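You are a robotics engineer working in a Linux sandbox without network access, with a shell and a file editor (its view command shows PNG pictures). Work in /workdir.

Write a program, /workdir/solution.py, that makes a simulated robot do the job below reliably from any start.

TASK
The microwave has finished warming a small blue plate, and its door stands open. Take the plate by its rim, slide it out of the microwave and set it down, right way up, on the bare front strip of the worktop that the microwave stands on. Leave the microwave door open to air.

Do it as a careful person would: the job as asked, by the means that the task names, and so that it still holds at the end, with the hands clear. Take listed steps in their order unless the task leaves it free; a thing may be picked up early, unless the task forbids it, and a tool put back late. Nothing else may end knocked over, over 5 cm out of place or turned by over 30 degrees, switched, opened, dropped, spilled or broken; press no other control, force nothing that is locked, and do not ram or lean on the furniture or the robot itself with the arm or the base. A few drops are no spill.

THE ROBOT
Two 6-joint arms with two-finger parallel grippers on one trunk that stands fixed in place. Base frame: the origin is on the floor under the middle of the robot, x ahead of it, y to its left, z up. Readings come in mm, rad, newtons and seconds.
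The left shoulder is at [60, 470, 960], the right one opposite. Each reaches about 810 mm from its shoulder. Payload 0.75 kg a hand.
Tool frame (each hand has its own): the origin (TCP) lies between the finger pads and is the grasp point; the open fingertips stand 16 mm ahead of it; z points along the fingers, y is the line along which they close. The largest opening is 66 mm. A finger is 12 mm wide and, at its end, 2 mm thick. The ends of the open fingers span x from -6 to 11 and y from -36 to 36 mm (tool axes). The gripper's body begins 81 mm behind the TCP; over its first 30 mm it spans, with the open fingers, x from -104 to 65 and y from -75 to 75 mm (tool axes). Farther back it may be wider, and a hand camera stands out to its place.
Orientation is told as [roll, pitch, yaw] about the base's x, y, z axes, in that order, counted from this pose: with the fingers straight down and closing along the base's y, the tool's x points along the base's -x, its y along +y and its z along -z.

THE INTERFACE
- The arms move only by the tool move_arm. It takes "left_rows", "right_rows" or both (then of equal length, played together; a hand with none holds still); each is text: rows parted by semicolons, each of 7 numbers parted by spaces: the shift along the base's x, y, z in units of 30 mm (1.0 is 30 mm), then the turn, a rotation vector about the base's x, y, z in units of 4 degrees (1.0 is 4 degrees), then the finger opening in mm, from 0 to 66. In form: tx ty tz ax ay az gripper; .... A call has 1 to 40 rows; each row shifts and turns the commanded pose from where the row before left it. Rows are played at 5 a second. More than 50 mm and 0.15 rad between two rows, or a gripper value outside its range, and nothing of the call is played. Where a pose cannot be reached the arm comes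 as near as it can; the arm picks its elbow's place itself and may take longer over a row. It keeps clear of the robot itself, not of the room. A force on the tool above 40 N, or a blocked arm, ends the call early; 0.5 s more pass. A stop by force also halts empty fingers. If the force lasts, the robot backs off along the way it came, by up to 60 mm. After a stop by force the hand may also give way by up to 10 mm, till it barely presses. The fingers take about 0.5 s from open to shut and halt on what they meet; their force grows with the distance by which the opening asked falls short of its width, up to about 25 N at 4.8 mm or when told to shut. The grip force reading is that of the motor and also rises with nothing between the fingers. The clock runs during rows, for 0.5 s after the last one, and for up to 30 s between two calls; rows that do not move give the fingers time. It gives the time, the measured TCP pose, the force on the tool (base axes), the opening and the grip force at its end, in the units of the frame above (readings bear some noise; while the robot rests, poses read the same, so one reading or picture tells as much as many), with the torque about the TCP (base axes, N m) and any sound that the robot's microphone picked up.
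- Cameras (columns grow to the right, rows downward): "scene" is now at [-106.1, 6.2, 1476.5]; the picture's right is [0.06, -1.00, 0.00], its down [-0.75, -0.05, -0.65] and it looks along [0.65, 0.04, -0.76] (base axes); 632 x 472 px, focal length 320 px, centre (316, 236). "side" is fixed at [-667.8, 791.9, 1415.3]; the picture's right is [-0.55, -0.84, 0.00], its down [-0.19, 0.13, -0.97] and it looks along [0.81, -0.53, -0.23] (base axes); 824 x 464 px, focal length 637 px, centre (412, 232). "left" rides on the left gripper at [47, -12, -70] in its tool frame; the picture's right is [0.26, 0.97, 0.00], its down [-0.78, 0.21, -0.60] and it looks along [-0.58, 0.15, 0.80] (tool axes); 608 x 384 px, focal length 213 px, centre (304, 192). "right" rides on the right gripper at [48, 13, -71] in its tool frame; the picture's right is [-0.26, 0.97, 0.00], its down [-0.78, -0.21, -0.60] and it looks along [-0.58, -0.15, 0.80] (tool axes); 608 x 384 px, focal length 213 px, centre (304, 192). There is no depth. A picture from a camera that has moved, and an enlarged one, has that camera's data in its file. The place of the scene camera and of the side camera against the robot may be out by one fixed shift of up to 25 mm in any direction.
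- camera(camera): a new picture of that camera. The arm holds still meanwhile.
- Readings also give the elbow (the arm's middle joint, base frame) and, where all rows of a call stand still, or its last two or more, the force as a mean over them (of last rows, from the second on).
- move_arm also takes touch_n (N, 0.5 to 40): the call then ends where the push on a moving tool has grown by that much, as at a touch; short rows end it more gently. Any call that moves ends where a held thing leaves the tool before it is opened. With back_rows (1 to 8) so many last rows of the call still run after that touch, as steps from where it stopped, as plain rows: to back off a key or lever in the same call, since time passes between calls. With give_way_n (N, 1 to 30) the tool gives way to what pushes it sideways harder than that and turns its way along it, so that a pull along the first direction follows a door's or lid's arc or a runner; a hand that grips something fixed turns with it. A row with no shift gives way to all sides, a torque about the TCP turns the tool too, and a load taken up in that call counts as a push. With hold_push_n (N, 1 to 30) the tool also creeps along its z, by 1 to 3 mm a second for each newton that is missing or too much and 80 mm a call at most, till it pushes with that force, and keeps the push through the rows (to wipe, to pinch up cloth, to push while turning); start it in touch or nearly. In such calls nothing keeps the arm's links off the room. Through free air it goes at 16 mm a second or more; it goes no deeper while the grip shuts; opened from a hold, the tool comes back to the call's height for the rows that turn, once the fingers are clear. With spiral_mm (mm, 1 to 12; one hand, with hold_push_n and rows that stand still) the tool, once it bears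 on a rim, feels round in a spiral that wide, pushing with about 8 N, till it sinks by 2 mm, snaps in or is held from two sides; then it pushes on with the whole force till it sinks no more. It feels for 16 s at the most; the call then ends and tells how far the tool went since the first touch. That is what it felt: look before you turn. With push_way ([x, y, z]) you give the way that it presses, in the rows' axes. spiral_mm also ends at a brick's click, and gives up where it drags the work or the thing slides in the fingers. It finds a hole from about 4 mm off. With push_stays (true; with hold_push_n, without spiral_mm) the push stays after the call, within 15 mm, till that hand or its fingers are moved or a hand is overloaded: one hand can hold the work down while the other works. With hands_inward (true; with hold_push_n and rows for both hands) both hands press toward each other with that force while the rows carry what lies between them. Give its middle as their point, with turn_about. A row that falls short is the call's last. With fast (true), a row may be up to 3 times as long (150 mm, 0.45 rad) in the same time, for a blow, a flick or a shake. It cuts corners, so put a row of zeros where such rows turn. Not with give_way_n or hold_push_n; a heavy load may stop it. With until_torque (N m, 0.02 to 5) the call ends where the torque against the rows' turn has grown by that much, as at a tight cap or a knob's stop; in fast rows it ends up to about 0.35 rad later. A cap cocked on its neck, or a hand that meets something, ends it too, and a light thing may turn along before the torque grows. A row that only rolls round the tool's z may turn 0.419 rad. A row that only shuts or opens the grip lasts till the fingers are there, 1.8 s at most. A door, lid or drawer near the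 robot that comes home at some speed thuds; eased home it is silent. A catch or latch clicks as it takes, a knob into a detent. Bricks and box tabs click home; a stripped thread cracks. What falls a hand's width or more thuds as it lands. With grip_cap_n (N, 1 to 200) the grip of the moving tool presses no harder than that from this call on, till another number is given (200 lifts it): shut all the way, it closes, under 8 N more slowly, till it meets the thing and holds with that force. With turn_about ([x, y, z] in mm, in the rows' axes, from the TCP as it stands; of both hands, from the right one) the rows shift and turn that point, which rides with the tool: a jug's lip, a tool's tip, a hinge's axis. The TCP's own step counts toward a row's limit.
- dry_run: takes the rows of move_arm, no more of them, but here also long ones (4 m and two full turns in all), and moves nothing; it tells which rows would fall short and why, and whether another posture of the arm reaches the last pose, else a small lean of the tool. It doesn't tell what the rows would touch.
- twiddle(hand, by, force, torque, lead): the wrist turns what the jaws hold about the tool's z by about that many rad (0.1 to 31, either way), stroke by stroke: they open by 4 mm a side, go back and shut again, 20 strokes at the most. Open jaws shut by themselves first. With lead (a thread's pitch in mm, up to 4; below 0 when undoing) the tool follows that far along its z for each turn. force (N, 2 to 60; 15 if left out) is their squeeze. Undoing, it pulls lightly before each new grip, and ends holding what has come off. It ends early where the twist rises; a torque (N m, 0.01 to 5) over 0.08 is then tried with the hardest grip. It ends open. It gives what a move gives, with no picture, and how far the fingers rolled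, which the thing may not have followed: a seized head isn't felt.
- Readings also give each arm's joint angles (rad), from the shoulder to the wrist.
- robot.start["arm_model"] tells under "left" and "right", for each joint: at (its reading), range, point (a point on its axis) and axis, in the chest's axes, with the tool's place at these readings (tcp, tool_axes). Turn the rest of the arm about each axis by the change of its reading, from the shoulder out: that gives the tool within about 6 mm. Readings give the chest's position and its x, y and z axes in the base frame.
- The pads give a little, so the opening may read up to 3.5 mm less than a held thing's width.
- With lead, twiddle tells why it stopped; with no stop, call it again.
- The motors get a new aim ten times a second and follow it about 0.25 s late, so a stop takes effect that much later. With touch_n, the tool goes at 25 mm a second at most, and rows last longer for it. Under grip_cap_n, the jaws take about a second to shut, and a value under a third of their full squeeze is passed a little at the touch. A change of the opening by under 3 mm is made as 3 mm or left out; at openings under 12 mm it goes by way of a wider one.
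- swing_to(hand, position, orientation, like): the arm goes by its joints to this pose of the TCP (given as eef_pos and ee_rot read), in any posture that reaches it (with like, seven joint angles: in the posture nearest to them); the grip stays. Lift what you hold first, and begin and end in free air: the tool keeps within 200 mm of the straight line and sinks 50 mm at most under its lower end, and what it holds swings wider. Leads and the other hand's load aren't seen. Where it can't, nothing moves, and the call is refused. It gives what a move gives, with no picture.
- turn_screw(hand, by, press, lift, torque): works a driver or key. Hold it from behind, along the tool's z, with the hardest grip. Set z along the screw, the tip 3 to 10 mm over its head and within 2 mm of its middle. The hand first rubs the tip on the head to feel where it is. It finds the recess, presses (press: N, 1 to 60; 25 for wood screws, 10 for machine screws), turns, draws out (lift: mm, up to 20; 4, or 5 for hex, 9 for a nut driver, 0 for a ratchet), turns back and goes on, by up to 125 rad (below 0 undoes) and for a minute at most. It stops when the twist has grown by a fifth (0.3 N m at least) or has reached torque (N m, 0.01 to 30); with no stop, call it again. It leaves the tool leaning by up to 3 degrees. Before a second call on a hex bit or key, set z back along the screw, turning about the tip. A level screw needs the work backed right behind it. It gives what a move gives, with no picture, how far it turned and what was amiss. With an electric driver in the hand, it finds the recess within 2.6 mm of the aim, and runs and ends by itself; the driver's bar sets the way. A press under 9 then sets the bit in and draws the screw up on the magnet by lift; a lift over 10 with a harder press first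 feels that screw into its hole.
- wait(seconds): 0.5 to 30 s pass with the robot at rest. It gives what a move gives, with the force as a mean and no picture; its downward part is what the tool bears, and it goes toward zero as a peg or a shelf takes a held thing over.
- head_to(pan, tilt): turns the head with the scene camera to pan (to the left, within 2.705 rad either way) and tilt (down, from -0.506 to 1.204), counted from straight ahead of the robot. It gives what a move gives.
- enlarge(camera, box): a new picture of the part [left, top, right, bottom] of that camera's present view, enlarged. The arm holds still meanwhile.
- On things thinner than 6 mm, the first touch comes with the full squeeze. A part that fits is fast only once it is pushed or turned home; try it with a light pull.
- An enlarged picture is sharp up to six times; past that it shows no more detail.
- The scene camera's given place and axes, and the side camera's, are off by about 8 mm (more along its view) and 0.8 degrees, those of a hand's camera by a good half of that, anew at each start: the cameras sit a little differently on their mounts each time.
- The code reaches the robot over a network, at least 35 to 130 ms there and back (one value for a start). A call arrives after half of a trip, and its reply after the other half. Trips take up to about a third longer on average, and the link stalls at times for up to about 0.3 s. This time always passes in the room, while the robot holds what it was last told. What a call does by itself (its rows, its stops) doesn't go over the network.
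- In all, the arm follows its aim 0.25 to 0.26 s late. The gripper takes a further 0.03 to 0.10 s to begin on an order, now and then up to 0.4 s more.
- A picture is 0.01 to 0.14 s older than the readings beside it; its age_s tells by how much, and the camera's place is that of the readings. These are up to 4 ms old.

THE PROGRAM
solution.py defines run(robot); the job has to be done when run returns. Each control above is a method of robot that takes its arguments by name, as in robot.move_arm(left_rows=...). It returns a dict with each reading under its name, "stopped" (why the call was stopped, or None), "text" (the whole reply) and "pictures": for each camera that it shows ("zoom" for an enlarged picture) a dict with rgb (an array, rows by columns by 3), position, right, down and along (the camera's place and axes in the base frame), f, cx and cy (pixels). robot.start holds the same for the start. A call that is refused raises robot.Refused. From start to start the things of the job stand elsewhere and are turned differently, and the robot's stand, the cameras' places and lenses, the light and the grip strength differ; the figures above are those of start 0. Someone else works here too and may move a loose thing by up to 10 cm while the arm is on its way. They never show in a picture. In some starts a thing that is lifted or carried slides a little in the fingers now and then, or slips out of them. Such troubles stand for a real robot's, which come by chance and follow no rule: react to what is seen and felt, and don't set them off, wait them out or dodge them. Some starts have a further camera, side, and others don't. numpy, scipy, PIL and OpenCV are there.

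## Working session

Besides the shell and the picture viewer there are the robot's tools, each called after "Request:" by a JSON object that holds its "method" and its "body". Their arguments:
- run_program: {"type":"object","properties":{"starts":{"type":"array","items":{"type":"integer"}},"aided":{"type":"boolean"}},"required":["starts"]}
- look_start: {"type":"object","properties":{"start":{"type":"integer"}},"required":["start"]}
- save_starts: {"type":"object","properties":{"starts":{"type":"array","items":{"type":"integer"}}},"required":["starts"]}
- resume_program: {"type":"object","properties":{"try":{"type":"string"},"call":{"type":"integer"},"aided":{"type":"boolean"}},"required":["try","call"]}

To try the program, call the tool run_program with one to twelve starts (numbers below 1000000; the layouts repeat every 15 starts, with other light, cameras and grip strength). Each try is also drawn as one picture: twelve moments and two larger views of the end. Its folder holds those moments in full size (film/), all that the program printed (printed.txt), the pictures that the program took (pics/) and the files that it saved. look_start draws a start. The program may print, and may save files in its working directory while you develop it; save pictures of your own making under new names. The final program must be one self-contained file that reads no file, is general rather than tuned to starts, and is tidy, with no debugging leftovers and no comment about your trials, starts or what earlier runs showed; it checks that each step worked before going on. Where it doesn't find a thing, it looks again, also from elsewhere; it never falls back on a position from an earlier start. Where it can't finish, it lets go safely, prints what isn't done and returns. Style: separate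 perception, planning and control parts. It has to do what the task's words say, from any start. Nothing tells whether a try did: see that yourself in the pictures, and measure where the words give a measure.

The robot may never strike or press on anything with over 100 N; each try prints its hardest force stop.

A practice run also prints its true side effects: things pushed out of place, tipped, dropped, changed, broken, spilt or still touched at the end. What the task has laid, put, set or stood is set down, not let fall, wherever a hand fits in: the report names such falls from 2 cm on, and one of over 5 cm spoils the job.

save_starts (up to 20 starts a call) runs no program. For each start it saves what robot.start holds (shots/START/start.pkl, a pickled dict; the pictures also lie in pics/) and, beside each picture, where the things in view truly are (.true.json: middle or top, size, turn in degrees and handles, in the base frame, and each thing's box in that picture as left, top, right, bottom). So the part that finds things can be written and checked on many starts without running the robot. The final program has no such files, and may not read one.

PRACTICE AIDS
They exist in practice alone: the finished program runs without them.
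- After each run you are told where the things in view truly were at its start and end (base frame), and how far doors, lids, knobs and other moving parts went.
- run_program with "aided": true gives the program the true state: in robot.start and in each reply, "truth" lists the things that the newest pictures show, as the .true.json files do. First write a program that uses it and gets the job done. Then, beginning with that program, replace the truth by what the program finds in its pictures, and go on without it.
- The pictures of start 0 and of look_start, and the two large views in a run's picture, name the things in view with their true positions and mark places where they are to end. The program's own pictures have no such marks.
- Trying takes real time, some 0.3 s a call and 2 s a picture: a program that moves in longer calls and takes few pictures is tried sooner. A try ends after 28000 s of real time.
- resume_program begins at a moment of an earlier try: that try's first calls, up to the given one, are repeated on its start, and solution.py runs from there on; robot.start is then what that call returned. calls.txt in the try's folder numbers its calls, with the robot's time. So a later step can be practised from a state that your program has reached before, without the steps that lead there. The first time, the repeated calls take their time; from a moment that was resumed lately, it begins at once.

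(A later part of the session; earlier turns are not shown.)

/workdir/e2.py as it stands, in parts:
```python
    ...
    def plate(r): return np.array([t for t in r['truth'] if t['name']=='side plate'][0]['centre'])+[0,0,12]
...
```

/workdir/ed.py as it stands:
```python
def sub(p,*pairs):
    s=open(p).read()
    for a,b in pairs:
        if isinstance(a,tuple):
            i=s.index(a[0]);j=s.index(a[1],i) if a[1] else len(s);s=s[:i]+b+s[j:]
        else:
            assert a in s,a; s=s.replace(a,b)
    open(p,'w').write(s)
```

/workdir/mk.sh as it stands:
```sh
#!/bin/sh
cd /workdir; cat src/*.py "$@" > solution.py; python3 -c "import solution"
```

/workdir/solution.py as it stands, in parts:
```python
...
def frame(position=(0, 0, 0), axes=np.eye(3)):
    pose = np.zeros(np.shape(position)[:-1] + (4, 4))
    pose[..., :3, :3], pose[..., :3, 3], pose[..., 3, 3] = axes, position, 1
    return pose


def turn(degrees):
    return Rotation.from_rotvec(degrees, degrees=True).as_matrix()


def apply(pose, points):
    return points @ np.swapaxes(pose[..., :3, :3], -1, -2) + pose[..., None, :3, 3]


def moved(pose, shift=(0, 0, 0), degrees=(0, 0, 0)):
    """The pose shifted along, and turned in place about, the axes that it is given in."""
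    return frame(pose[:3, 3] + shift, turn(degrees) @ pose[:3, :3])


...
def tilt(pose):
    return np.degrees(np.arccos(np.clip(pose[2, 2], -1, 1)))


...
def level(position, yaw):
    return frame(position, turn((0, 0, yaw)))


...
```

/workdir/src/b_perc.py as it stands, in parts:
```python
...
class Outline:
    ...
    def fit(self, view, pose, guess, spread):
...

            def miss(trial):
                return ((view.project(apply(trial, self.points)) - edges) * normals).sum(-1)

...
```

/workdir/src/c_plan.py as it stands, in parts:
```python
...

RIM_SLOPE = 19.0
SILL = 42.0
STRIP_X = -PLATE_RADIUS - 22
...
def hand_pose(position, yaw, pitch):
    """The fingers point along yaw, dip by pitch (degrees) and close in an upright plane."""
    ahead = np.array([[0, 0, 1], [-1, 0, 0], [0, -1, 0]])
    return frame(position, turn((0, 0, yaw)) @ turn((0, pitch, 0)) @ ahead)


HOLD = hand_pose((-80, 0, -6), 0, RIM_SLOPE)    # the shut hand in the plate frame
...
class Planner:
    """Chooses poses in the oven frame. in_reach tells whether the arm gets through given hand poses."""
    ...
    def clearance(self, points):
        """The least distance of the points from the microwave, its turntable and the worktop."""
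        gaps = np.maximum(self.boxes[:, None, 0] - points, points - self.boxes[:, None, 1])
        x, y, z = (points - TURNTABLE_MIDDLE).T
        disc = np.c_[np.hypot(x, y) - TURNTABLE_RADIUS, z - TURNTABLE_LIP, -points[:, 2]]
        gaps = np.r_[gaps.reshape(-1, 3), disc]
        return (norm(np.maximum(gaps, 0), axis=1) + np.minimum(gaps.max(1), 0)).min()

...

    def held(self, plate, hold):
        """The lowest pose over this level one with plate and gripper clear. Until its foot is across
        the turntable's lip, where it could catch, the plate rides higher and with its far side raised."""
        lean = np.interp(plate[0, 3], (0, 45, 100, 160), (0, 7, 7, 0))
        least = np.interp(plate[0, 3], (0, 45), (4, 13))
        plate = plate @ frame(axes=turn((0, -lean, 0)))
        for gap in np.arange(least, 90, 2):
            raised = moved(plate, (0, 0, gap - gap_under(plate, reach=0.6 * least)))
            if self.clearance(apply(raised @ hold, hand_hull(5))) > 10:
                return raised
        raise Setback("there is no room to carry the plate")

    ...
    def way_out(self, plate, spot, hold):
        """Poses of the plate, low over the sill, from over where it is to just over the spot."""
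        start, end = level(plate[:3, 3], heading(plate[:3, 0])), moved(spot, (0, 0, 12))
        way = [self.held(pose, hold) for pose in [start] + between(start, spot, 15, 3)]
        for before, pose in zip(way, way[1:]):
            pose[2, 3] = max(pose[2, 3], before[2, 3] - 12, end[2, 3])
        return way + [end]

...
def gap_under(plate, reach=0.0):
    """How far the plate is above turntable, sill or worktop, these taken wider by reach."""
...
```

```bash
cd /workdir && for s in 202 112 131 208; do echo "== $s"; grep -E " place | grasp |locate_held|>>|!!" runs/032_start$s/trace.txt | cut -c1-170; done; tail -22 runs/032_start202/trace.txt | cut -c1-170
```

```text
== 202
   14 grasp [17.7 30.  60. ]
   33 place [-112.7  -70.    24. ] 24
   35 locate_held_plate True [173.9  19.5  89.6   0.9   2.1] q 0.91/0.62 hold [-80.3  -1.5   1.7   0.5  18.3  -1.3] TRUE [170.  17.  90.] 2
   37 locate_held_plate True [106.6  -2.6  93.6  -3.2  -2.1] q 1.00/0.82 hold [-92.8  -1.1   6.9   0.5  15.3  -1.4] TRUE [105.  -4.  94.] 4
>> set_down
   50 grasp [16.8 26.  40. ]
   67 place [-112.7  -70.    24. ] 24
   69 locate_held_plate True [110.3   2.   94.   -7.3  -1.6] q 0.99/0.80 hold [-77.5  -1.9  -0.4   0.1  21.8  -0.4] TRUE [110.   1.  94.] 8
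   71 locate_held_plate True [98.3 -4.8 90.8 -0.9 -0.3] q 0.99/0.79 hold [-90.5  -1.    3.5   0.2  15.4  -0.6] TRUE [97. -6. 91.] 1
>> set_down
   84 grasp [16.6 26.  40. ]
   103 place [-112.7  -70.    24. ] 24
   105 locate_held_plate True [104.5   1.3  97.4  -8.8  -2.7] q 0.99/0.81 hold [-76.9  -1.3  -0.8   0.   22.9  -0.2] TRUE [104.   0.  98.] 9
   107 locate_held_plate True [ 92.   -3.5 100.1  -6.8  -1.7] q 0.99/0.78 hold [-76.9  -1.1  -1.    0.1  23.1  -0.4] TRUE [ 91.  -5. 101.] 7
   109 locate_held_plate True [ 32.  -21.6  89.4   0.9   0. ] q 0.99/0.80 hold [-79.2  -1.   -1.1   0.1  17.1  -0.4] TRUE [ 31. -24.  91.] 1
   113 place [-112.7  -70.    24. ] 24
   115 locate_held_plate True [-120.1  -70.5   44.8   -1.    -0.4] q 1.00/0.83 hold [-72.7  -1.5  -1.8   0.3  17.5  -0.9] TRUE [-116.  -70.   44.] 1
>> set_down
== 112
   14 grasp [14.6 28.  50. ]
   31 place [-112.7  -70.    24. ] 24
   33 locate_held_plate True [171.3  17.7  89.7   0.6   0.9] q 0.94/0.66 hold [-79.7  -2.6  -0.1   0.2  19.4  -0.4] TRUE [168.  16.  90.] 1
   35 locate_held_plate True [103.9  -2.   95.4  -4.   -1.6] q 1.00/0.83 hold [-92.2  -3.1   4.7   0.2  16.3  -0.6] TRUE [103.  -3.  95.] 4
>> set_down
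   48 grasp [13. 26. 40.]
   65 place [-112.7  -70.    24. ] 24
   67 locate_held_plate True [105.4  -1.3  94.6  -8.5  -4. ] q 0.99/0.80 hold [-78.4  -0.5   0.5  -0.5  23.1   1.6] TRUE [105.  -2.  95.] 9
   69 locate_held_plate True [93.8 -6.  98.7 -6.9 -1.7] q 0.97/0.73 hold [-79.4  -0.4   0.8  -0.5  23.2   1.6] TRUE [92. -7. 99.] 7
   71 locate_held_plate True [ 28.  -28.2 102.3  -5.4  -1.5] q 0.98/0.79 hold [-77.5   1.6  -1.4  -0.4  23.3   1.4] TRUE [ 29. -29. 102.] 6
   73 place [-112.7  -55.    24. ] 24
   75 locate_held_plate True [-112.1  -54.1   32.9    5.1    3.5] q 0.99/0.81 hold [-78.7   2.3  -0.    0.2  16.7  -0.2] TRUE [-108.  -54.   31.] 6
>> set_down
== 131
   14 grasp [ 5.9 28.  50. ]
   30 place [-112.7    5.    24. ] 20
   32 locate_held_plate True [178.4   7.5  95.3  -0.9  -1.6] q 0.98/0.62 hold [-77.8  -0.5   1.3  -0.6  20.8   1.6] TRUE [176.   7.  96.] 2
   34 locate_held_plate True [ 91.6   6.5 102.4  -6.9  -1.6] q 0.99/0.78 hold [-76.4  -0.3   1.2  -0.5  20.8   1. ] TRUE [ 92.   6. 102.] 7
   36 locate_held_plate True [ 22.8   6.4 101.7  -4.9  -0.7] q 0.99/0.77 hold [-76.6  -0.1  -0.4  -0.4  21.    0.8] TRUE [ 24.   6. 101.] 5
   37 place [-112.7    5.    24. ] 20
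   39 locate_held_plate True [-117.     6.5   45.7   -0.7    0.6] q 0.99/0.79 hold [-74.   -0.5  -2.5  -0.2  20.7   0.3] TRUE [-112.    7.   44.] 1
>> set_down
== 208
   14 grasp [ 7.7 30.  60. ]
   18 grasp [ 5.2 26.  40. ]
   28 place [-112.7  -10.    24. ] 4
   30 locate_held_plate True [169.4  -2.5  88.5  -0.7  -2.9] q 0.98/0.77 hold [-80.9  -0.8  -0.8  -1.1  20.4   2.9] TRUE [167.  -3.  89.] 3
   32 locate_held_plate True [88.8 -1.3 96.1 -3.3  0.3] q 0.99/0.77 hold [-83.3  -1.9  -0.1  -0.9  17.2   2.1] TRUE [87. -2. 96.] 3
   34 locate_held_plate True [ 21.7  -1.9 102.4  -4.8  -0.2] q 1.00/0.77 hold [-82.3  -2.    0.3  -0.9  17.2   2.3] TRUE [ 21.  -3. 102.] 5
   35 place [-112.7  -10.    24. ] 4
   37 locate_held_plate True [-118.7  -12.1   41.4   -0.4   -0.7] q 0.99/0.78 hold [-77.   -1.7  -0.6  -1.   17.3   2.7] TRUE [-115.  -13.   40.] 1
>> set_down
108 move 6 [-42.4 -48.7  89.4  19.4  17.9  -0.6] F [ 14  -4 -10] g 4.7 31 q [1.1, -0.75]   TRUE [ 31. -24.  91.] 1
   109 locate_held_plate True [ 32.  -21.6  89.4   0.9   0. ] q 0.99/0.80 hold [-79.2  -1.   -1.1   0.1  17.1  -0.4] TRUE [ 31. -24.  91.] 1
110 dry left hand would fall short: row 3, 4 (row 3: the arm would meet the robot's body; short by 25.0 mm and 0.0 rad
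111 dry left hand would fall short: row 3, 4 (row 3: the arm would meet the robot's body; short by 19.0 mm and 0.0 rad
112 dry left hand would fall short: row 3, 4 (row 3: the arm would meet the robot's body; short by 25.0 mm and 0.0 rad
113 dry every row is in reach
   113 place [-112.7  -70.    24. ] 24
114 move 15 [-186.  -101.3   41.6   24.1   16.4   -0.9] F [2 2 4] g 4.3 31 q [1.63, -1.28]   TRUE [-116.  -70.   44.] 1
   115 locate_held_plate True [-120.1  -70.5   44.8   -1.    -0.4] q 1.00/0.83 hold [-72.7  -1.5  -1.8   0.3  17.5  -0.9] TRUE [-116.  -70.   44.] 1
>> set_down
116 move 3 [-185.8 -102.3   30.8   24.2   16.3   -1. ] F [ 0 -2  5] g 4.3 30 q [1.61, -1.28]   TRUE [-116.  -70.   33.] 1
117 move 1 [-186.6 -100.7   27.9   24.4   16.4   -0.9] F [3 0 6] g 4.3 30 q [1.61, -1.28]   TRUE [-117.  -68.   30.] 1
118 move 1 [-186.3 -100.6   24.4   24.4   16.4   -0.9] F [ 3 -2  5] g 4.3 30 q [1.61, -1.28]   TRUE [-117.  -68.   26.] 1
119 move 1 [-185.9 -101.1   22.9   24.3   16.3   -0.8] F [0 0 9] g 4.3 31 q [1.6, -1.28]   TRUE [-116.  -69.   26.] 2
120 move 1 [-185.3 -102.3   25.6   24.1   16.    -0.4] F [  0   0 -16] g 4.1 30 q [1.6, -1.28]   TRUE [-116.  -70.   28.] 2
121 move 3 [-184.8 -103.3   26.6   23.7   16.    -0.1] F [  1  -1 -14] g 15.1 0 q [1.59, -1.28]   TRUE [-115.  -70.   24.] 0
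122 dry every row is in reach
123 move 6 [-223.3 -120.2   41.    23.9   15.6    0.2] F [  3   1 -13] g 15.1 0 q [1.83, -1.4]   TRUE [-115.  -70.   24.] 0
124 move 2 [-224.8 -120.7   63.    23.4   16.     0.1] F [  2   0 -11] g 15.1 0 q [1.86, -1.43]   TRUE [-115.  -70.   24.] 0
   125 locate_plate [-118.2  -69.8   23.8   -0.2    0.1] q 1.00/0.81 TRUE [-115.  -70.   24.] 0
126 move 4 [-224.  -121.9  138.3   23.    16.     0.1] F [  0  -4 -10] g 15.1 0 q [1.88, -1.54]   TRUE [-115.  -70.   24.] 0
cpu 18.8
```

```bash
cd /workdir && cat > t.py <<'EOF'
from ed import sub
sub('src/c_plan.py',
 ("RIM_SLOPE = 19.0\n","RIM_SLOPE, EDGE_SLOPE = 19.0, 16.0\n"),
 (("    def held(self, plate, hold):","            if self.clearance(apply(raised @ hold"),
'''    def held(self, plate, hold):
        """The lowest pose over this level one with plate and gripper clear. Across the turntable's
        lip the far side is raised, so that a plate that sags in the fingers does not catch there."""
        sag = np.clip(tilt(hold) - 90 - EDGE_SLOPE, 0, 7)
        lean = np.interp(plate[0, 3], (STRIP_X, -60, 0, 45, 100, 160), (0, sag, sag, 7, 7, 0))
        least = np.interp(plate[0, 3], (0, 45), (3, 10))
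        tipping = frame(hold[:3, 3], turn((0, -lean, 0))) @ frame(-hold[:3, 3])
        for gap in np.arange(least, 90, 2):
            raised = moved(plate, (0, 0, gap - gap_under(plate, reach=least))) @ tipping
'''))
EOF
python3 t.py && ./mk.sh && cat > t1.py <<'EOF'
from solution import *
np.set_printoptions(precision=1,suppress=True,linewidth=200)
p=Planner(lambda *a:True,np.array([-450,0,60.]),-230,np.zeros((0,2)))
for H in (HOLD,hand_pose((-79,0,0),0,19),hand_pose((-77,0,0),0,23),hand_pose((-92,0,5),0,15.5)):
  for (y0,y1,yaw0,yaw1) in ((0,0,5,5),(17,-85,14,24)):
    way=p.way_out(level((170,y0,76),yaw0),level((STRIP_X,y1,24),yaw1),H)
    print([(round(w[0,3]),round(w[2,3]),round(gap_under(w))) for w in way])
EOF
python3 t1.py
```

```text
[(170, 99, 16), (156, 93, 10), (141, 96, 11), (127, 98, 12), (113, 100, 13), (98, 102, 14), (84, 102, 14), (70, 102, 14), (56, 102, 15), (42, 102, 16), (28, 98, 14), (14, 94, 12), (0, 90, 9), (-14, 90, 9), (-28, 90, 10), (-42, 82, 13), (-57, 74, 12), (-71, 68, 11), (-85, 56, 12), (-99, 44, 20), (-113, 36, 12), (-113, 36, 12)]
[(170, 103, 20), (156, 93, 10), (143, 95, 11), (129, 98, 12), (115, 100, 13), (101, 102, 14), (88, 102, 14), (74, 102, 14), (61, 102, 15), (48, 102, 17), (34, 100, 16), (21, 96, 14), (8, 92, 11), (-5, 90, 9), (-19, 90, 9), (-32, 84, 13), (-46, 75, 11), (-59, 70, 13), (-73, 69, 22), (-86, 57, 14), (-99, 45, 21), (-113, 36, 12), (-113, 36, 12)]
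[(170, 95, 12), (156, 93, 10), (142, 96, 11), (127, 98, 12), (113, 100, 13), (99, 102, 14), (85, 102, 14), (70, 102, 14), (56, 102, 15), (42, 102, 16), (28, 98, 14), (14, 94, 12), (0, 90, 9), (-14, 90, 9), (-28, 90, 10), (-42, 82, 10), (-56, 74, 12), (-70, 68, 11), (-84, 56, 12), (-99, 44, 20), (-113, 36, 12), (-113, 36, 12)]
[(170, 97, 14), (157, 93, 10), (143, 95, 11), (129, 97, 12), (116, 100, 13), (102, 102, 14), (89, 102, 14), (75, 102, 14), (62, 102, 14), (48, 102, 17), (35, 100, 16), (22, 96, 14), (8, 92, 11), (-5, 90, 9), (-19, 90, 9), (-32, 84, 13), (-45, 75, 11), (-59, 70, 13), (-72, 63, 16), (-86, 51, 8), (-99, 39, 15), (-113, 36, 12), (-113, 36, 12)]
[(170, 93, 10), (156, 93, 10), (142, 95, 11), (127, 98, 12), (113, 100, 13), (99, 102, 14), (85, 102, 14), (70, 102, 14), (56, 102, 14), (42, 102, 16), (28, 99, 16), (14, 97, 16), (0, 95, 16), (-14, 95, 16), (-28, 95, 18), (-43, 87, 20), (-57, 79, 22), (-71, 72, 20), (-85, 60, 20), (-99, 48, 23), (-113, 36, 12), (-113, 36, 12)]
[(170, 93, 10), (157, 93, 10), (143, 95, 11), (129, 97, 12), (116, 99, 13), (102, 102, 14), (89, 102, 14), (75, 102, 14), (62, 102, 14), (48, 102, 17), (35, 100, 17), (21, 98, 17), (8, 96, 16), (-6, 95, 16), (-19, 95, 18), (-32, 90, 19), (-46, 80, 19), (-59, 75, 24), (-73, 65, 21), (-86, 54, 14), (-99, 42, 17), (-113, 36, 12), (-113, 36, 12)]
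[(170, 93, 10), (156, 93, 10), (142, 96, 12), (128, 99, 13), (114, 101, 14), (99, 104, 16), (85, 104, 16), (71, 104, 16), (57, 104, 16), (43, 103, 18), (29, 97, 14), (15, 91, 9), (0, 86, 3), (-14, 86, 3), (-28, 86, 3), (-42, 78, 6), (-56, 70, 4), (-70, 65, 4), (-84, 53, 7), (-99, 41, 17), (-113, 36, 12), (-113, 36, 12)]
[(170, 93, 10), (157, 93, 10), (143, 96, 12), (130, 98, 13), (116, 101, 14), (103, 103, 15), (89, 104, 16), (76, 104, 16), (62, 104, 16), (49, 104, 19), (35, 100, 17), (22, 94, 12), (9, 89, 7), (-5, 86, 3), (-18, 86, 3), (-32, 80, 6), (-45, 71, 4), (-59, 66, 4), (-72, 54, 4), (-86, 49, 4), (-99, 37, 13), (-113, 36, 12), (-113, 36, 12)]
```

```bash
cd /workdir && grep -v " dry " runs/032_start202/trace.txt | sed -n '18,75p' | cut -c1-150
```

```text
19 move 3 [ 56.3 -18.4 102.6  17.7  30.   -0.1] F [-12  -1   2] g 59.9 0 q [1.65, -0.36]   TRUE [158.  11.  76.] 0
20 move 1 [ 61.  -19.9  99.6  17.5  30.1   0. ] F [-12   3   2] g 59.9 0 q [1.64, -0.36]   TRUE [158.  11.  76.] 0
21 move 1 [ 60.1 -21.   98.6  17.6  30.5   0. ] F [12  0 -5] g 59.9 0 q [1.66, -0.36]   TRUE [158.  11.  76.] 0
22 move 1 [ 59.8 -20.8 101.8  17.5  30.   -0.1] F [14 -2 -3] g 59.9 0 q [1.65, -0.36]   TRUE [158.  11.  76.] 0
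   23 locate_plate [160.4  12.6  75.7   0.1  -0. ] q 0.98/0.61 TRUE [158.  11.  76.] 0
   24 locate_hand True [ 59.7 -18.9  99.9  17.6  30.   -0.2] q 0.99/0.69 mis [-28.8  -7.6   5.9  -0.1   0.5  -0. ] fing [ 0.7  3.3 -4.4] TRUE [158.  1
25 move 3 [81.9 -9.5 96.7 18.1 29.7 -0.1] F [-13  -1   0] g 59.9 0 q [1.65, -0.35]   TRUE [158.  11.  76.] 0
26 move 1 [ 83.3 -11.9  97.2  17.9  30.1  -0.2] F [-13   2   0] g 59.9 0 q [1.69, -0.35]   TRUE [158.  11.  76.] 0
27 move 3 [98.4 -5.7 93.  17.6 30.2 -0.1] F [-14  -1   2] g 59.9 0 q [1.7, -0.32]   TRUE [158.  11.  76.] 0
   28 locate_hand True [98.7 -4.9 94.  17.6 30.2 -0.1] q 0.98/0.68 mis [-29.1  -8.3   4.9  -0.1   0.5  -0. ] fing [ 0.7  3.3 -4.4] TRUE [158.  11.  76
29 move 10 [99.3 -5.  91.9 17.6 30.4 -0.1] F [-10   0   2] g 4.1 30 q [1.71, -0.32]   TRUE [171.  16.  83.] 8
   33 place [-112.7  -70.    24. ] 24
34 move 4 [97.8 -5.9 93.5 17.4 19.8  0.3] F [2 1 5] g 4.1 30 q [0.97, -0.45]   TRUE [170.  17.  90.] 2
   35 locate_held_plate True [173.9  19.5  89.6   0.9   2.1] q 0.91/0.62 hold [-80.3  -1.5   1.7   0.5  18.3  -1.3] TRUE [170.  17.  90.] 2
36 move 7 [ 18.9 -33.9  94.4  19.7  11.5  -2.3] F [16 -2 -4] g 3.6 30 q [0.87, -0.79]   TRUE [106.  -4.  94.] 4
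   37 locate_held_plate True [106.6  -2.6  93.6  -3.2  -2.1] q 1.00/0.82 hold [-92.8  -1.1   6.9   0.5  15.3  -1.4] TRUE [105.  -4.  94.] 4
>> set_down
38 move 1 [ 16.6 -33.9  93.7  19.9  11.   -1.9] F [1 1 6] g 3.6 30 q [0.86, -0.81]   TRUE [103.  -3.  94.] 4
39 move 1 [ 16.1 -33.8  91.3  19.8  10.9  -1.9] F [2 1 6] g 3.6 30 q [0.85, -0.82]   TRUE [103.  -3.  91.] 4
40 move 1 [ 16.6 -34.4  88.4  19.7  11.   -1.8] F [0 1 5] g 3.6 30 q [0.84, -0.83]   TRUE [103.  -4.  88.] 4
41 move 1 [ 16.8 -34.3  85.3  19.6  11.   -1.9] F [ 1 -1  5] g 3.6 30 q [0.83, -0.83]   TRUE [103.  -4.  85.] 4
42 move 1 [ 15.7 -34.2  81.8  19.7  10.9  -1.9] F [1 0 5] g 3.6 30 q [0.82, -0.84]   TRUE [102.  -3.  82.] 4
43 move 1 [ 17.1 -34.   85.2  19.9  11.3  -1.9] F [ 1 -1 -9] g 3.6 30 q [0.85, -0.83]   TRUE [104.  -3.  84.] 4
44 move 3 [ 18.4 -35.1  89.8  19.5  10.7  -1.8] F [  1  -1 -11] g 14.8 1 q [0.84, -0.83]   TRUE [104.  -3.  77.] 1
46 move 6 [-23.6 -49.1  99.3  19.5  10.2  -1.5] F [13 -4 -8] g 14.6 0 q [0.94, -0.88]   TRUE [102.  -3.  76.] 0
47 move 2 [-22.5 -49.6 125.1  19.4  10.5  -2.2] F [  2  -3 -12] g 14.6 0 q [1.02, -0.82]   TRUE [102.  -3.  76.] 0
   48 locate_plate [104.5  -0.9  75.    0.1  -0. ] q 1.00/0.72 TRUE [102.  -3.  76.] 0
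   49 locate_hand True [-24.8 -49.1 121.1  19.4  11.4  -2.2] q 1.00/0.69 mis [-26.8  -8.8   8.9   0.2  -0.4  -0. ] fing [ 0.7  3.1 -4.4] TRUE [102.  -
   50 grasp [16.8 26.  40. ]
51 move 4 [-16.3 -36.7 107.2  17.4  26.    0.1] F [  2  -3 -10] g 39.6 0 q [1.38, -0.49]   TRUE [102.  -3.  76.] 0
   52 locate_plate [103.3  -1.4  75.8   0.2  -0.1] q 0.96/0.57 TRUE [102.  -3.  76.] 0
   53 locate_hand True [-16.3 -38.  109.7  17.4  25.4   0. ] q 1.00/0.70 mis [-26.8  -7.5   6.4  -0.    0.2  -0. ] fing [ 0.7  3.1 -4.4] TRUE [102.  -
54 move 2 [ -5.4 -33.7  90.7  17.   26.4  -0.2] F [-12   1   1] g 39.6 0 q [1.27, -0.46]   TRUE [102.  -3.  76.] 0
55 move 1 [ -3.7 -33.8  91.1  16.5  26.3  -0.2] F [-5 -2 -4] g 39.6 0 q [1.25, -0.45]   TRUE [102.  -3.  76.] 0
   56 locate_plate [103.9  -1.2  75.4   0.1  -0. ] q 0.90/0.66 TRUE [102.  -3.  76.] 0
   57 locate_hand True [ -3.8 -32.6  89.9  16.6  26.5  -0.3] q 0.99/0.64 mis [-26.7  -8.6   7.7  -0.1   0.1  -0. ] fing [ 0.7  3.1 -4.4] TRUE [102.  -
58 move 3 [ 17.9 -26.3  88.6  16.9  26.    0.2] F [-13   0   2] g 39.6 0 q [1.21, -0.44]   TRUE [102.  -3.  76.] 0
59 move 4 [ 35.9 -22.2  83.8  16.9  26.1   0.1] F [-12   0   2] g 39.6 0 q [1.18, -0.42]   TRUE [102.  -3.  76.] 0
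   60 locate_hand True [ 36.  -21.3  83.8  17.   26.2  -0. ] q 1.00/0.52 mis [-26.9  -9.6   7.6  -0.1  -0.1  -0. ] fing [ 0.7  3.1 -4.4] TRUE [102.  -
61 move 7 [ 36.6 -21.2  81.9  16.6  26.7  -0.4] F [-7  0  2] g 4.7 29 q [1.18, -0.41]   TRUE [109.  -1.  79.] 4
   67 place [-112.7  -70.    24. ] 24
68 move 5 [ 37.2 -21.4  83.7  16.3  14.4   0.1] F [2 0 6] g 4.7 30 q [0.72, -0.68]   TRUE [110.   1.  94.] 7
   69 locate_held_plate True [110.3   2.   94.   -7.3  -1.6] q 0.99/0.80 hold [-77.5  -1.9  -0.4   0.1  21.8  -0.4] TRUE [110.   1.  94.] 8
70 move 3 [ 12.1 -32.7  92.8  17.5  14.5  -0.5] F [16 -3 -3] g 3.8 30 q [0.85, -0.7]   TRUE [98. -6. 92.] 1
   71 locate_held_plate True [98.3 -4.8 90.8 -0.9 -0.3] q 0.99/0.79 hold [-90.5  -1.    3.5   0.2  15.4  -0.6] TRUE [97. -6. 91.] 1
>> set_down
72 move 1 [ 11.3 -32.8  91.5  17.7  14.2  -0.8] F [0 0 6] g 3.6 30 q [0.84, -0.72]   TRUE [97. -6. 91.] 1
73 move 1 [ 11.5 -32.7  87.8  17.5  14.2  -0.8] F [1 0 5] g 3.6 29 q [0.83, -0.73]   TRUE [97. -6. 87.] 1
74 move 1 [ 11.7 -32.8  84.3  17.7  14.2  -0.8] F [1 1 6] g 3.6 30 q [0.82, -0.74]   TRUE [97. -6. 83.] 1
75 move 1 [ 11.5 -32.7  80.1  17.7  14.2  -0.8] F [1 0 6] g 3.6 30 q [0.81, -0.75]   TRUE [97. -6. 79.] 1
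76 move 1 [ 12.  -32.7  78.1  17.7  14.1  -0.8] F [2 0 6] g 3.6 30 q [0.8, -0.76]   TRUE [98. -6. 77.] 2
77 move 1 [ 13.  -31.5  79.2  17.5  14.4  -0.7] F [  1  -2 -10] g 3.6 30 q [0.8, -0.74]   TRUE [98. -5. 78.] 1
78 move 3 [ 13.7 -32.1  84.2  17.2  13.8  -0.4] F [  2  -2 -10] g 14.8 1 q [0.8, -0.74]   TRUE [99. -5. 76.] 0
80 move 6 [-28.7 -42.7  98.   17.3  13.7  -0.3] F [14 -1 -7] g 14.6 0 q [0.91, -0.77]   TRUE [98. -4. 76.] 0
81 move 2 [-27.8 -44.2 121.2  17.6  13.4  -0.4] F [  2  -1 -11] g 14.6 0 q [1.01, -0.72]   TRUE [98. -4. 76.] 0
   82 locate_plate [99.2 -2.6 75.6  0.1  0. ] q 0.99/0.67 TRUE [98. -4. 76.] 0
   83 locate_hand True [-29.  -45.3 120.6  17.6  13.8  -0.2] q 0.97/0.67 mis [-25.6  -8.5   8.2   0.2  -0.4  -0. ] fing [ 0.6  3.2 -4.3] TRUE [98. -4.
   84 grasp [16.6 26.  40. ]
```

```bash
cd /workdir && cat > t.py <<'EOF'
from ed import sub
sub('src/b_perc.py',("def miss(trial):","def miss(poses):"),("apply(trial, self.points)","apply(poses, self.points)"))
EOF
python3 t.py && ./mk.sh && sed -n '/def bring_out/,/def slide/p' solution.py; awk 'length>110' solution.py; python3 -m pyflakes solution.py; grep -n -i -E "trial|debug|truth|start [0-9]|open\(" solution.py; md5sum solution.py
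```

```text
    def bring_out(self, most_slide):
        """Each leg is planned for how the plate then sits in the fingers. If it has slid by the
        front of the turntable, it is set down there to be taken anew."""
        spot = self.planner.place(self.plate, self.hold)
        self.carry(self.planner.way_out(self.plate, spot, self.hold)[:1])
        inside = list(filter(on_turntable, self.planner.way_out(self.plate, spot, self.hold)))
        if inside and self.slide() < most_slide:
            self.carry(inside)
        if inside and self.slide() >= most_slide:
            self.set_down(doubt=TURNTABLE_LIP)
            raise Setback("the plate slid in the fingers")
        to_sill = list(filter(in_cavity, self.planner.way_out(self.plate, spot, self.hold)))
        if to_sill:
            self.carry(to_sill)
        spot = self.planner.place(spot, self.hold)
        seen = self.carry(self.planner.way_out(self.plate, spot, self.hold))
        self.set_down(doubt=0 if seen else 15)

    def slide(self):
e50b29b6aa42a3ce69635a4399963e1e  solution.py
python3.13: No module named pyflakes
```

Request:
{"method": "run_program", "body": {"starts": [300,301,302,303,304,305,306,307,308,309,310,311]}}

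```text
start 300: the program ran to its end; ended at 103 s after 91 calls; force stops 0; side effects: none; picture: runs/033_start300/film.png
truly, at the start (base frame, mm): side plate middle [718.0, 475.0, 964.0], turned 171.0 degrees; left worktop top [480.0, -550.0, 900.0], turned -90.0 degrees; microwave door middle [348.0, 652.0, 1051.0], turned to 100.0 degrees (shut 0.0, open 100.0); soda maker head middle [449.0, -290.0, 1221.0], slid to 0.5 (shut 0.0, open 78.0); soda bottle middle [440.0, -290.0, 1010.0], turned -90.0 degrees; slice of bread middle [459.0, -85.0, 921.0]; bread board middle [460.0, -85.0, 907.0], turned -90.0 degrees; soda maker middle [490.0, -290.0, 1085.0], turned -90.0 degrees; sponge middle [450.0, 750.0, 916.0]; soda maker gas button middle [552.0, -290.0, 1273.0], slid to -0.0 (shut 0.0, open 3.0); milk jug middle [470.0, -420.0, 950.0], turned -90.0 degrees; toaster browning dial middle [622.0, -120.0, 938.0], turned to 100.0 degrees (shut 0.0, open 250.0); toaster cancel button middle [625.0, -60.0, 938.0], slid to -0.0 (shut 0.0, open 2.0); microwave time dial middle [523.0, 202.0, 1057.0], turned to 0.0 degrees (shut 0.0, open 330.0); microwave start button middle [532.0, 180.0, 949.0], slid to -0.0 (shut 0.0, open 2.0)
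truly, at the end (base frame, mm): side plate middle [449.0, 438.0, 912.0], turned 174.0 degrees; microwave door middle [348.0, 652.0, 1051.0], turned to 100.0 degrees (shut 0.0, open 100.0); microwave time dial middle [523.0, 202.0, 1057.0], turned to 0.0 degrees (shut 0.0, open 330.0); microwave stop button middle [532.0, 224.0, 949.0], slid to -0.0 (shut 0.0, open 2.0); soda bottle middle [440.0, -290.0, 1010.0], turned -90.0 degrees; slice of bread middle [459.0, -85.0, 921.0]; bread board middle [460.0, -85.0, 907.0], turned -90.0 degrees; microwave start button middle [532.0, 180.0, 949.0], slid to -0.0 (shut 0.0, open 2.0); soda maker middle [490.0, -290.0, 1085.0], turned -90.0 degrees; china cupboard drawer middle [560.0, 317.0, 761.0], slid to 0.0 (shut 0.0, open 414.0); microwave turntable middle [728.0, 438.0, 948.0], turned to -0.1 degrees (shut 0.0, open 90.0); milk jug middle [470.0, -420.0, 950.0], turned -90.0 degrees; toaster browning dial middle [622.0, -120.0, 938.0], turned to 100.0 degrees (shut 0.0, open 250.0); toaster cancel button middle [625.0, -60.0, 938.0], slid to -0.0 (shut 0.0, open 2.0)
truly, parts that move: microwave door turns from 0 (shut) to 100 (open) degrees: 100 at the start, 100 to 100 on the way, 100 at the end; soda maker head slides from 0 (shut) to 78 (open) mm: 0.5 at the start, 0.5 to 0.5 on the way, 0.5 at the end; soda maker gas button slides from 0 (shut) to 3 (open) mm: -0 at the start, -0 to -0 on the way, -0 at the end; toaster browning dial turns from 0 (shut) to 250 (open) degrees: 100 at the start, 100 to 100 on the way, 100 at the end; toaster cancel button slides from 0 (shut) to 2 (open) mm: -0 at the start, -0 to -0 on the way, -0 at the end; microwave time dial turns from 0 (shut) to 330 (open) degrees: 0 at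 the start, 0 to 0 on the way, 0 at the end; microwave start button slides from 0 (shut) to 2 (open) mm: -0 at the start, -0 to -0 on the way, -0 at the end; microwave stop button slides from 0 (shut) to 2 (open) mm: -0 at the start, -0 to -0 on the way, -0 at the end
Setback: the plate slid in the fingers
Setback: the arm was stopped: stopped in row 8 (left hand): the held thing left the tool; the commanded pose is now the measured one
Done: setting the plate on the worktop.
Done: taking the hand clear.

start 301: the program ran to its end; ended at 56 s after 46 calls; force stops 0; side effects: none; picture: runs/033_start301/film.png
truly, at the start (base frame, mm): side plate middle [727.0, 441.0, 964.0], turned 137.0 degrees; left worktop top [480.0, -550.0, 900.0], turned -90.0 degrees; microwave door middle [348.0, 651.0, 1051.0], turned to 100.0 degrees (shut 0.0, open 100.0); soda maker head middle [449.0, -236.0, 1221.0], slid to 0.5 (shut 0.0, open 78.0); soda bottle middle [440.0, -236.0, 1010.0], turned -90.0 degrees; slice of bread middle [459.0, -31.0, 921.0]; soda maker middle [490.0, -236.0, 1085.0], turned -90.0 degrees; bread board middle [460.0, -31.0, 907.0], turned -90.0 degrees; soda maker gas button middle [552.0, -236.0, 1273.0], slid to -0.0 (shut 0.0, open 3.0); sponge middle [450.0, 750.0, 916.0]; milk jug middle [470.0, -420.0, 950.0], turned -90.0 degrees; toaster browning dial middle [622.0, -66.0, 938.0], turned to 100.0 degrees (shut 0.0, open 250.0); microwave time dial middle [523.0, 201.0, 1057.0], turned to 0.0 degrees (shut 0.0, open 330.0); toaster cancel button middle [625.0, -6.0, 938.0], slid to -0.0 (shut 0.0, open 2.0); microwave start button middle [532.0, 179.0, 949.0], slid to -0.0 (shut 0.0, open 2.0)
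truly, at the end (base frame, mm): side plate middle [441.0, 441.0, 912.0], turned 140.0 degrees; soda maker head middle [449.0, -236.0, 1221.0], slid to 0.5 (shut 0.0, open 78.0); microwave door middle [348.0, 651.0, 1051.0], turned to 100.0 degrees (shut 0.0, open 100.0); soda bottle middle [440.0, -236.0, 1010.0], turned -90.0 degrees; microwave time dial middle [523.0, 201.0, 1057.0], turned to 0.0 degrees (shut 0.0, open 330.0); microwave stop button middle [532.0, 223.0, 949.0], slid to -0.0 (shut 0.0, open 2.0); slice of bread middle [459.0, -31.0, 921.0]; soda maker middle [490.0, -236.0, 1085.0], turned -90.0 degrees; bread board middle [460.0, -31.0, 907.0], turned -90.0 degrees; microwave start button middle [532.0, 179.0, 949.0], slid to -0.0 (shut 0.0, open 2.0); soda maker gas button middle [552.0, -236.0, 1273.0], slid to -0.0 (shut 0.0, open 3.0); china cupboard drawer middle [560.0, 317.0, 761.0], slid to 0.0 (shut 0.0, open 414.0); sponge middle [450.0, 750.0, 916.0]; milk jug middle [470.0, -420.0, 950.0], turned -90.0 degrees; microwave turntable middle [729.0, 437.0, 948.0], turned to -0.0 degrees (shut 0.0, open 90.0); toaster browning dial middle [622.0, -66.0, 938.0], turned to 100.0 degrees (shut 0.0, open 250.0)
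truly, parts that move: microwave door turns from 0 (shut) to 100 (open) degrees: 100 at the start, 100 to 100 on the way, 100 at the end; soda maker head slides from 0 (shut) to 78 (open) mm: 0.5 at the start, 0.5 to 0.5 on the way, 0.5 at the end; soda maker gas button slides from 0 (shut) to 3 (open) mm: -0 at the start, -0 to -0 on the way, -0 at the end; toaster browning dial turns from 0 (shut) to 250 (open) degrees: 100 at the start, 100 to 100 on the way, 100 at the end; microwave time dial turns from 0 (shut) to 330 (open) degrees: 0 at the start, 0 to 0 on the way, 0 at the end; toaster cancel button slides from 0 (shut) to 2 (open) mm: -0 at the start, -0 to -0 on the way, -0 at the end; microwave start button slides from 0 (shut) to 2 (open) mm: -0 at the start, -0 to -0 on the way, -0 at the end; microwave stop button slides from 0 (shut) to 2 (open) mm: -0 at the start, -0 to -0 on the way, -0 at the end
Done: setting the plate on the worktop.
Done: taking the hand clear.

start 302: the program ran to its end; ended at 54 s after 47 calls; force stops 0; side effects: none; picture: runs/033_start302/film.png
truly, at the start (base frame, mm): side plate middle [719.0, 424.0, 964.0], turned 76.0 degrees; left worktop top [480.0, -550.0, 900.0], turned -90.0 degrees; microwave door middle [348.0, 651.0, 1051.0], turned to 100.0 degrees (shut 0.0, open 100.0); sponge middle [450.0, 750.0, 916.0]; soda maker head middle [449.0, -257.0, 1221.0], slid to 0.6 (shut 0.0, open 78.0); soda bottle middle [440.0, -257.0, 1010.0], turned -90.0 degrees; slice of bread middle [459.0, -52.0, 921.0]; soda maker middle [490.0, -257.0, 1085.0], turned -90.0 degrees; bread board middle [460.0, -52.0, 907.0], turned -90.0 degrees; soda maker gas button middle [552.0, -257.0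, 1273.0], slid to -0.0 (shut 0.0, open 3.0); milk jug middle [470.0, -420.0, 950.0], turned -90.0 degrees; toaster browning dial middle [622.0, -87.0, 938.0], turned to 100.0 degrees (shut 0.0, open 250.0); microwave time dial middle [523.0, 201.0, 1057.0], turned to 0.0 degrees (shut 0.0, open 330.0); toaster cancel button middle [625.0, -27.0, 938.0], slid to -0.0 (shut 0.0, open 2.0)
truly, at the end (base frame, mm): side plate middle [447.0, 423.0, 912.0], turned 83.0 degrees; left worktop top [480.0, -550.0, 900.0], turned -90.0 degrees; soda maker head middle [449.0, -257.0, 1221.0], slid to 0.6 (shut 0.0, open 78.0); microwave door middle [348.0, 651.0, 1051.0], turned to 100.0 degrees (shut 0.0, open 100.0); microwave time dial middle [523.0, 201.0, 1057.0], turned to 0.0 degrees (shut 0.0, open 330.0); soda bottle middle [440.0, -257.0, 1010.0], turned -90.0 degrees; microwave stop button middle [532.0, 223.0, 949.0], slid to -0.0 (shut 0.0, open 2.0); microwave start button middle [532.0, 179.0, 949.0], slid to -0.0 (shut 0.0, open 2.0); slice of bread middle [459.0, -52.0, 921.0]; soda maker middle [490.0, -257.0, 1085.0], turned -90.0 degrees; bread board middle [460.0, -52.0, 907.0], turned -90.0 degrees; soda maker gas button middle [552.0, -257.0, 1273.0], slid to -0.0 (shut 0.0, open 3.0); china cupboard drawer middle [560.0, 317.0, 761.0], slid to 0.0 (shut 0.0, open 414.0); sponge middle [450.0, 750.0, 916.0]; milk jug middle [470.0, -420.0, 950.0], turned -90.0 degrees; microwave turntable middle [729.0, 437.0, 948.0], turned to 0.0 degrees (shut 0.0, open 90.0)
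truly, parts that move: microwave door turns from 0 (shut) to 100 (open) degrees: 100 at the start, 100 to 100 on the way, 100 at the end; soda maker head slides from 0 (shut) to 78 (open) mm: 0.6 at the start, 0.6 to 0.6 on the way, 0.6 at the end; soda maker gas button slides from 0 (shut) to 3 (open) mm: -0 at the start, -0 to -0 on the way, -0 at the end; toaster browning dial turns from 0 (shut) to 250 (open) degrees: 100 at the start, 100 to 100 on the way, 100 at the end; microwave time dial turns from 0 (shut) to 330 (open) degrees: 0 at the start, 0 to 0 on the way, 0 at the end; toaster cancel button slides from 0 (shut) to 2 (open) mm: -0 at the start, -0 to -0 on the way, -0 at the end; microwave stop button slides from 0 (shut) to 2 (open) mm: -0 at the start, -0 to -0 on the way, -0 at the end; microwave start button slides from 0 (shut) to 2 (open) mm: -0 at the start, -0 to -0 on the way, -0 at the end
Done: setting the plate on the worktop.
Done: taking the hand clear.

start 303: the program ran to its end; ended at 55 s after 46 calls; force stops 0; side effects: none; picture: runs/033_start303/film.png
truly, at the start (base frame, mm): side plate middle [716.0, 470.0, 964.0], turned 9.0 degrees; left worktop top [480.0, -550.0, 900.0], turned -90.0 degrees; microwave door middle [348.0, 651.0, 1051.0], turned to 100.0 degrees (shut 0.0, open 100.0); soda maker head middle [479.0, -190.0, 1221.0], slid to 0.5 (shut 0.0, open 78.0); soda bottle middle [470.0, -190.0, 1010.0], turned -90.0 degrees; soda maker middle [520.0, -190.0, 1085.0], turned -90.0 degrees; slice of bread middle [489.0, 15.0, 921.0]; bread board middle [490.0, 15.0, 907.0], turned -90.0 degrees; soda maker gas button middle [582.0, -190.0, 1273.0], slid to -0.0 (shut 0.0, open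 3.0); sponge middle [450.0, 750.0, 916.0]; milk jug middle [470.0, -420.0, 950.0], turned -90.0 degrees; microwave time dial middle [523.0, 201.0, 1057.0], turned to 0.0 degrees (shut 0.0, open 330.0)
truly, at the end (base frame, mm): side plate middle [453.0, 454.0, 912.0], turned 6.0 degrees; left worktop top [480.0, -550.0, 900.0], turned -90.0 degrees; microwave door middle [348.0, 651.0, 1051.0], turned to 100.0 degrees (shut 0.0, open 100.0); soda maker head middle [479.0, -190.0, 1221.0], slid to 0.5 (shut 0.0, open 78.0); soda bottle middle [470.0, -190.0, 1010.0], turned -90.0 degrees; microwave time dial middle [523.0, 201.0, 1057.0], turned to 0.0 degrees (shut 0.0, open 330.0); microwave stop button middle [532.0, 223.0, 949.0], slid to -0.0 (shut 0.0, open 2.0); microwave start button middle [532.0, 179.0, 949.0], slid to -0.0 (shut 0.0, open 2.0); soda maker middle [520.0, -190.0, 1085.0], turned -90.0 degrees; slice of bread middle [489.0, 15.0, 921.0]; bread board middle [490.0, 15.0, 907.0], turned -90.0 degrees; soda maker gas button middle [582.0, -190.0, 1273.0], slid to -0.0 (shut 0.0, open 3.0); sponge middle [450.0, 750.0, 916.0]; china cupboard drawer middle [560.0, 317.0, 761.0], slid to 0.0 (shut 0.0, open 414.0); milk jug middle [470.0, -420.0, 950.0], turned -90.0 degrees; microwave turntable middle [729.0, 437.0, 948.0], turned to -0.1 degrees (shut 0.0, open 90.0)
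truly, parts that move: microwave door turns from 0 (shut) to 100 (open) degrees: 100 at the start, 100 to 100 on the way, 100 at the end; soda maker head slides from 0 (shut) to 78 (open) mm: 0.5 at the start, 0.5 to 0.5 on the way, 0.5 at the end; soda maker gas button slides from 0 (shut) to 3 (open) mm: -0 at the start, -0 to -0 on the way, -0 at the end; microwave time dial turns from 0 (shut) to 330 (open) degrees: 0 at the start, 0 to 0 on the way, 0 at the end; microwave stop button slides from 0 (shut) to 2 (open) mm: -0 at the start, -0 to -0 on the way, -0 at the end; microwave start button slides from 0 (shut) to 2 (open) mm: -0 at the start, -0 to -0 on the way, -0 at the end; microwave turntable turns from 0 (shut) to 90 (open) degrees: -0 at the start, -0.1 to -0 on the way, -0.1 at the end; china cupboard drawer slides from 0 (shut) to 414 (open) mm: 0 at the start, 0 to 0 on the way, 0 at the end
Done: setting the plate on the worktop.
Done: taking the hand clear.

start 304: the program ran to its end; ended at 55 s after 52 calls; force stops 0; side effects: none; picture: runs/033_start304/film.png
truly, at the start (base frame, mm): side plate middle [683.0, 474.0, 964.0], turned -75.0 degrees; left worktop top [430.0, -550.0, 900.0], turned -90.0 degrees; microwave door middle [298.0, 652.0, 1051.0], turned to 100.0 degrees (shut 0.0, open 100.0); milk jug middle [420.0, -420.0, 950.0], turned -90.0 degrees; soda maker head middle [344.0, -190.0, 1221.0], slid to 0.6 (shut 0.0, open 78.0); hand coffee mill crank middle [500.0, -702.0, 1077.0], turned to -0.0 degrees (shut 0.0, open 360.0); soda maker middle [385.0, -190.0, 1085.0], turned -90.0 degrees; soda bottle middle [335.0, -190.0, 1010.0], turned -90.0 degrees; soda maker gas button middle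 [447.0, -190.0, 1273.0], slid to -0.0 (shut 0.0, open 3.0); hand coffee mill middle [500.0, -650.0, 977.0], turned -90.0 degrees; sponge middle [400.0, 750.0, 916.0]; coffee mill drawer middle [490.0, -650.0, 931.0], slid to -0.0 (shut 0.0, open 75.0); milk frother start button middle [622.0, -410.0, 927.0], slid to -0.0 (shut 0.0, open 3.0); frother jug middle [700.0, -431.0, 987.0], turned -90.0 degrees
truly, at the end (base frame, mm): side plate middle [399.0, 447.0, 912.0], turned -65.0 degrees; left worktop top [430.0, -550.0, 900.0], turned -90.0 degrees; milk jug middle [420.0, -420.0, 950.0], turned -90.0 degrees; microwave time dial middle [473.0, 202.0, 1057.0], turned to 0.0 degrees (shut 0.0, open 330.0); microwave door middle [298.0, 652.0, 1051.0], turned to 100.0 degrees (shut 0.0, open 100.0); microwave stop button middle [482.0, 224.0, 949.0], slid to -0.0 (shut 0.0, open 2.0); soda maker head middle [344.0, -190.0, 1221.0], slid to 0.6 (shut 0.0, open 78.0); microwave start button middle [482.0, 180.0, 949.0], slid to -0.0 (shut 0.0, open 2.0); hand coffee mill crank middle [500.0, -702.0, 1077.0], turned to -0.0 degrees (shut 0.0, open 360.0); soda maker middle [385.0, -190.0, 1085.0], turned -90.0 degrees; soda bottle middle [335.0, -190.0, 1010.0], turned -90.0 degrees; soda maker gas button middle [447.0, -190.0, 1273.0], slid to -0.0 (shut 0.0, open 3.0); hand coffee mill middle [500.0, -650.0, 977.0], turned -90.0 degrees; coffee mill drawer middle [490.0, -650.0, 931.0], slid to -0.0 (shut 0.0, open 75.0); china cupboard drawer middle [510.0, 317.0, 761.0], slid to 0.0 (shut 0.0, open 414.0); slice of bread middle [354.0, 15.0, 921.0]
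truly, parts that move: microwave door turns from 0 (shut) to 100 (open) degrees: 100 at the start, 100 to 100 on the way, 100 at the end; soda maker head slides from 0 (shut) to 78 (open) mm: 0.6 at the start, 0.6 to 0.6 on the way, 0.6 at the end; hand coffee mill crank turns from 0 (shut) to 360 (open) degrees: -0 at the start, -0 to -0 on the way, -0 at the end; soda maker gas button slides from 0 (shut) to 3 (open) mm: -0 at the start, -0 to -0 on the way, -0 at the end; coffee mill drawer slides from 0 (shut) to 75 (open) mm: -0 at the start, -0 to -0 on the way, -0 at the end; milk frother start button slides from 0 (shut) to 3 (open) mm: -0 at the start, -0 to -0 on the way, -0 at the end; microwave time dial turns from 0 (shut) to 330 (open) degrees: 0 at the start, 0 to 0 on the way, 0 at the end; microwave stop button slides from 0 (shut) to 2 (open) mm: -0 at the start, -0 to -0 on the way, -0 at the end
Done: setting the plate on the worktop.
Done: taking the hand clear.

start 305: the program ran to its end; ended at 52 s after 46 calls; force stops 0; side effects: none; picture: runs/033_start305/film.png
truly, at the start (base frame, mm): side plate middle [717.0, 456.0, 964.0], turned -62.0 degrees; left worktop top [480.0, -550.0, 900.0], turned -90.0 degrees; microwave door middle [348.0, 651.0, 1051.0], turned to 100.0 degrees (shut 0.0, open 100.0); soda maker head middle [490.0, -190.0, 1221.0], slid to 0.5 (shut 0.0, open 78.0); soda bottle middle [481.0, -190.0, 1010.0], turned -90.0 degrees; soda maker middle [531.0, -190.0, 1085.0], turned -90.0 degrees; slice of bread middle [500.0, 15.0, 921.0]; bread board middle [501.0, 15.0, 907.0], turned -90.0 degrees; sponge middle [450.0, 750.0, 916.0]; soda maker gas button middle [593.0, -190.0,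 1273.0], slid to -0.0 (shut 0.0, open 3.0); milk jug middle [470.0, -420.0, 950.0], turned -90.0 degrees; microwave time dial middle [523.0, 201.0, 1057.0], turned to 0.0 degrees (shut 0.0, open 330.0); microwave start button middle [532.0, 179.0, 949.0], slid to -0.0 (shut 0.0, open 2.0)
truly, at the end (base frame, mm): side plate middle [442.0, 463.0, 912.0], turned -53.0 degrees; left worktop top [480.0, -550.0, 900.0], turned -90.0 degrees; microwave door middle [348.0, 651.0, 1051.0], turned to 100.0 degrees (shut 0.0, open 100.0); soda maker head middle [490.0, -190.0, 1221.0], slid to 0.5 (shut 0.0, open 78.0); soda bottle middle [481.0, -190.0, 1010.0], turned -90.0 degrees; microwave time dial middle [523.0, 201.0, 1057.0], turned to 0.0 degrees (shut 0.0, open 330.0); microwave stop button middle [532.0, 223.0, 949.0], slid to -0.0 (shut 0.0, open 2.0); microwave start button middle [532.0, 179.0, 949.0], slid to -0.0 (shut 0.0, open 2.0); soda maker middle [531.0, -190.0, 1085.0], turned -90.0 degrees; slice of bread middle [500.0, 15.0, 921.0]; bread board middle [501.0, 15.0, 907.0], turned -90.0 degrees; china cupboard drawer middle [560.0, 317.0, 761.0], slid to 0.0 (shut 0.0, open 414.0); soda maker gas button middle [593.0, -190.0, 1273.0], slid to -0.0 (shut 0.0, open 3.0); sponge middle [450.0, 750.0, 916.0]; milk jug middle [470.0, -420.0, 950.0], turned -90.0 degrees; microwave turntable middle [729.0, 437.0, 948.0], turned to -0.1 degrees (shut 0.0, open 90.0)
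truly, parts that move: microwave door turns from 0 (shut) to 100 (open) degrees: 100 at the start, 100 to 100 on the way, 100 at the end; soda maker head slides from 0 (shut) to 78 (open) mm: 0.5 at the start, 0.5 to 0.5 on the way, 0.5 at the end; soda maker gas button slides from 0 (shut) to 3 (open) mm: -0 at the start, -0 to -0 on the way, -0 at the end; microwave time dial turns from 0 (shut) to 330 (open) degrees: 0 at the start, 0 to 0 on the way, 0 at the end; microwave start button slides from 0 (shut) to 2 (open) mm: -0 at the start, -0 to -0 on the way, -0 at the end; microwave stop button slides from 0 (shut) to 2 (open) mm: -0 at the start, -0 to -0 on the way, -0 at the end; microwave turntable turns from 0 (shut) to 90 (open) degrees: 0 at the start, -0.1 to 0 on the way, -0.1 at the end; china cupboard drawer slides from 0 (shut) to 414 (open) mm: 0 at the start, 0 to 0 on the way, 0 at the end
Done: setting the plate on the worktop.
Done: taking the hand clear.

start 306: the program ran to its end; ended at 54 s after 49 calls; force stops 0; side effects: none; picture: runs/033_start306/film.png
truly, at the start (base frame, mm): side plate middle [768.0, 373.0, 964.0], turned -61.0 degrees; left worktop top [530.0, -600.0, 900.0], turned -90.0 degrees; soda maker head middle [499.0, -204.0, 1221.0], slid to 0.5 (shut 0.0, open 78.0); soda bottle middle [490.0, -204.0, 1010.0], turned -90.0 degrees; slice of bread middle [509.0, 1.0, 921.0]; microwave time dial middle [573.0, 151.0, 1057.0], turned to 0.0 degrees (shut 0.0, open 330.0); bread board middle [510.0, 1.0, 907.0], turned -90.0 degrees; soda maker middle [540.0, -204.0, 1085.0], turned -90.0 degrees; microwave start button middle [582.0, 129.0, 949.0], slid to -0.0 (shut 0.0, open 2.0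); soda maker gas button middle [602.0, -204.0, 1273.0], slid to -0.0 (shut 0.0, open 3.0); microwave stop button middle [582.0, 173.0, 949.0], slid to -0.0 (shut 0.0, open 2.0); milk jug middle [520.0, -470.0, 950.0], turned -90.0 degrees; toaster cancel button middle [675.0, 26.0, 938.0], slid to -0.0 (shut 0.0, open 2.0); toaster browning dial middle [672.0, -34.0, 938.0], turned to 100.0 degrees (shut 0.0, open 250.0)
truly, at the end (base frame, mm): side plate middle [494.0, 380.0, 912.0], turned -57.0 degrees; soda maker head middle [499.0, -204.0, 1221.0], slid to 0.5 (shut 0.0, open 78.0); microwave door middle [398.0, 601.0, 1051.0], turned to 100.0 degrees (shut 0.0, open 100.0); soda bottle middle [490.0, -204.0, 1010.0], turned -90.0 degrees; microwave time dial middle [573.0, 151.0, 1057.0], turned to 0.0 degrees (shut 0.0, open 330.0); soda maker middle [540.0, -204.0, 1085.0], turned -90.0 degrees; microwave stop button middle [582.0, 173.0, 949.0], slid to -0.0 (shut 0.0, open 2.0); microwave start button middle [582.0, 129.0, 949.0], slid to -0.0 (shut 0.0, open 2.0); soda maker gas button middle [602.0, -204.0, 1273.0], slid to -0.0 (shut 0.0, open 3.0); slice of bread middle [509.0, 1.0, 921.0]; milk jug middle [520.0, -470.0, 950.0], turned -90.0 degrees; sponge middle [500.0, 700.0, 916.0]; bread board middle [510.0, 1.0, 907.0], turned -90.0 degrees; china cupboard drawer middle [610.0, 267.0, 761.0], slid to 0.0 (shut 0.0, open 414.0)
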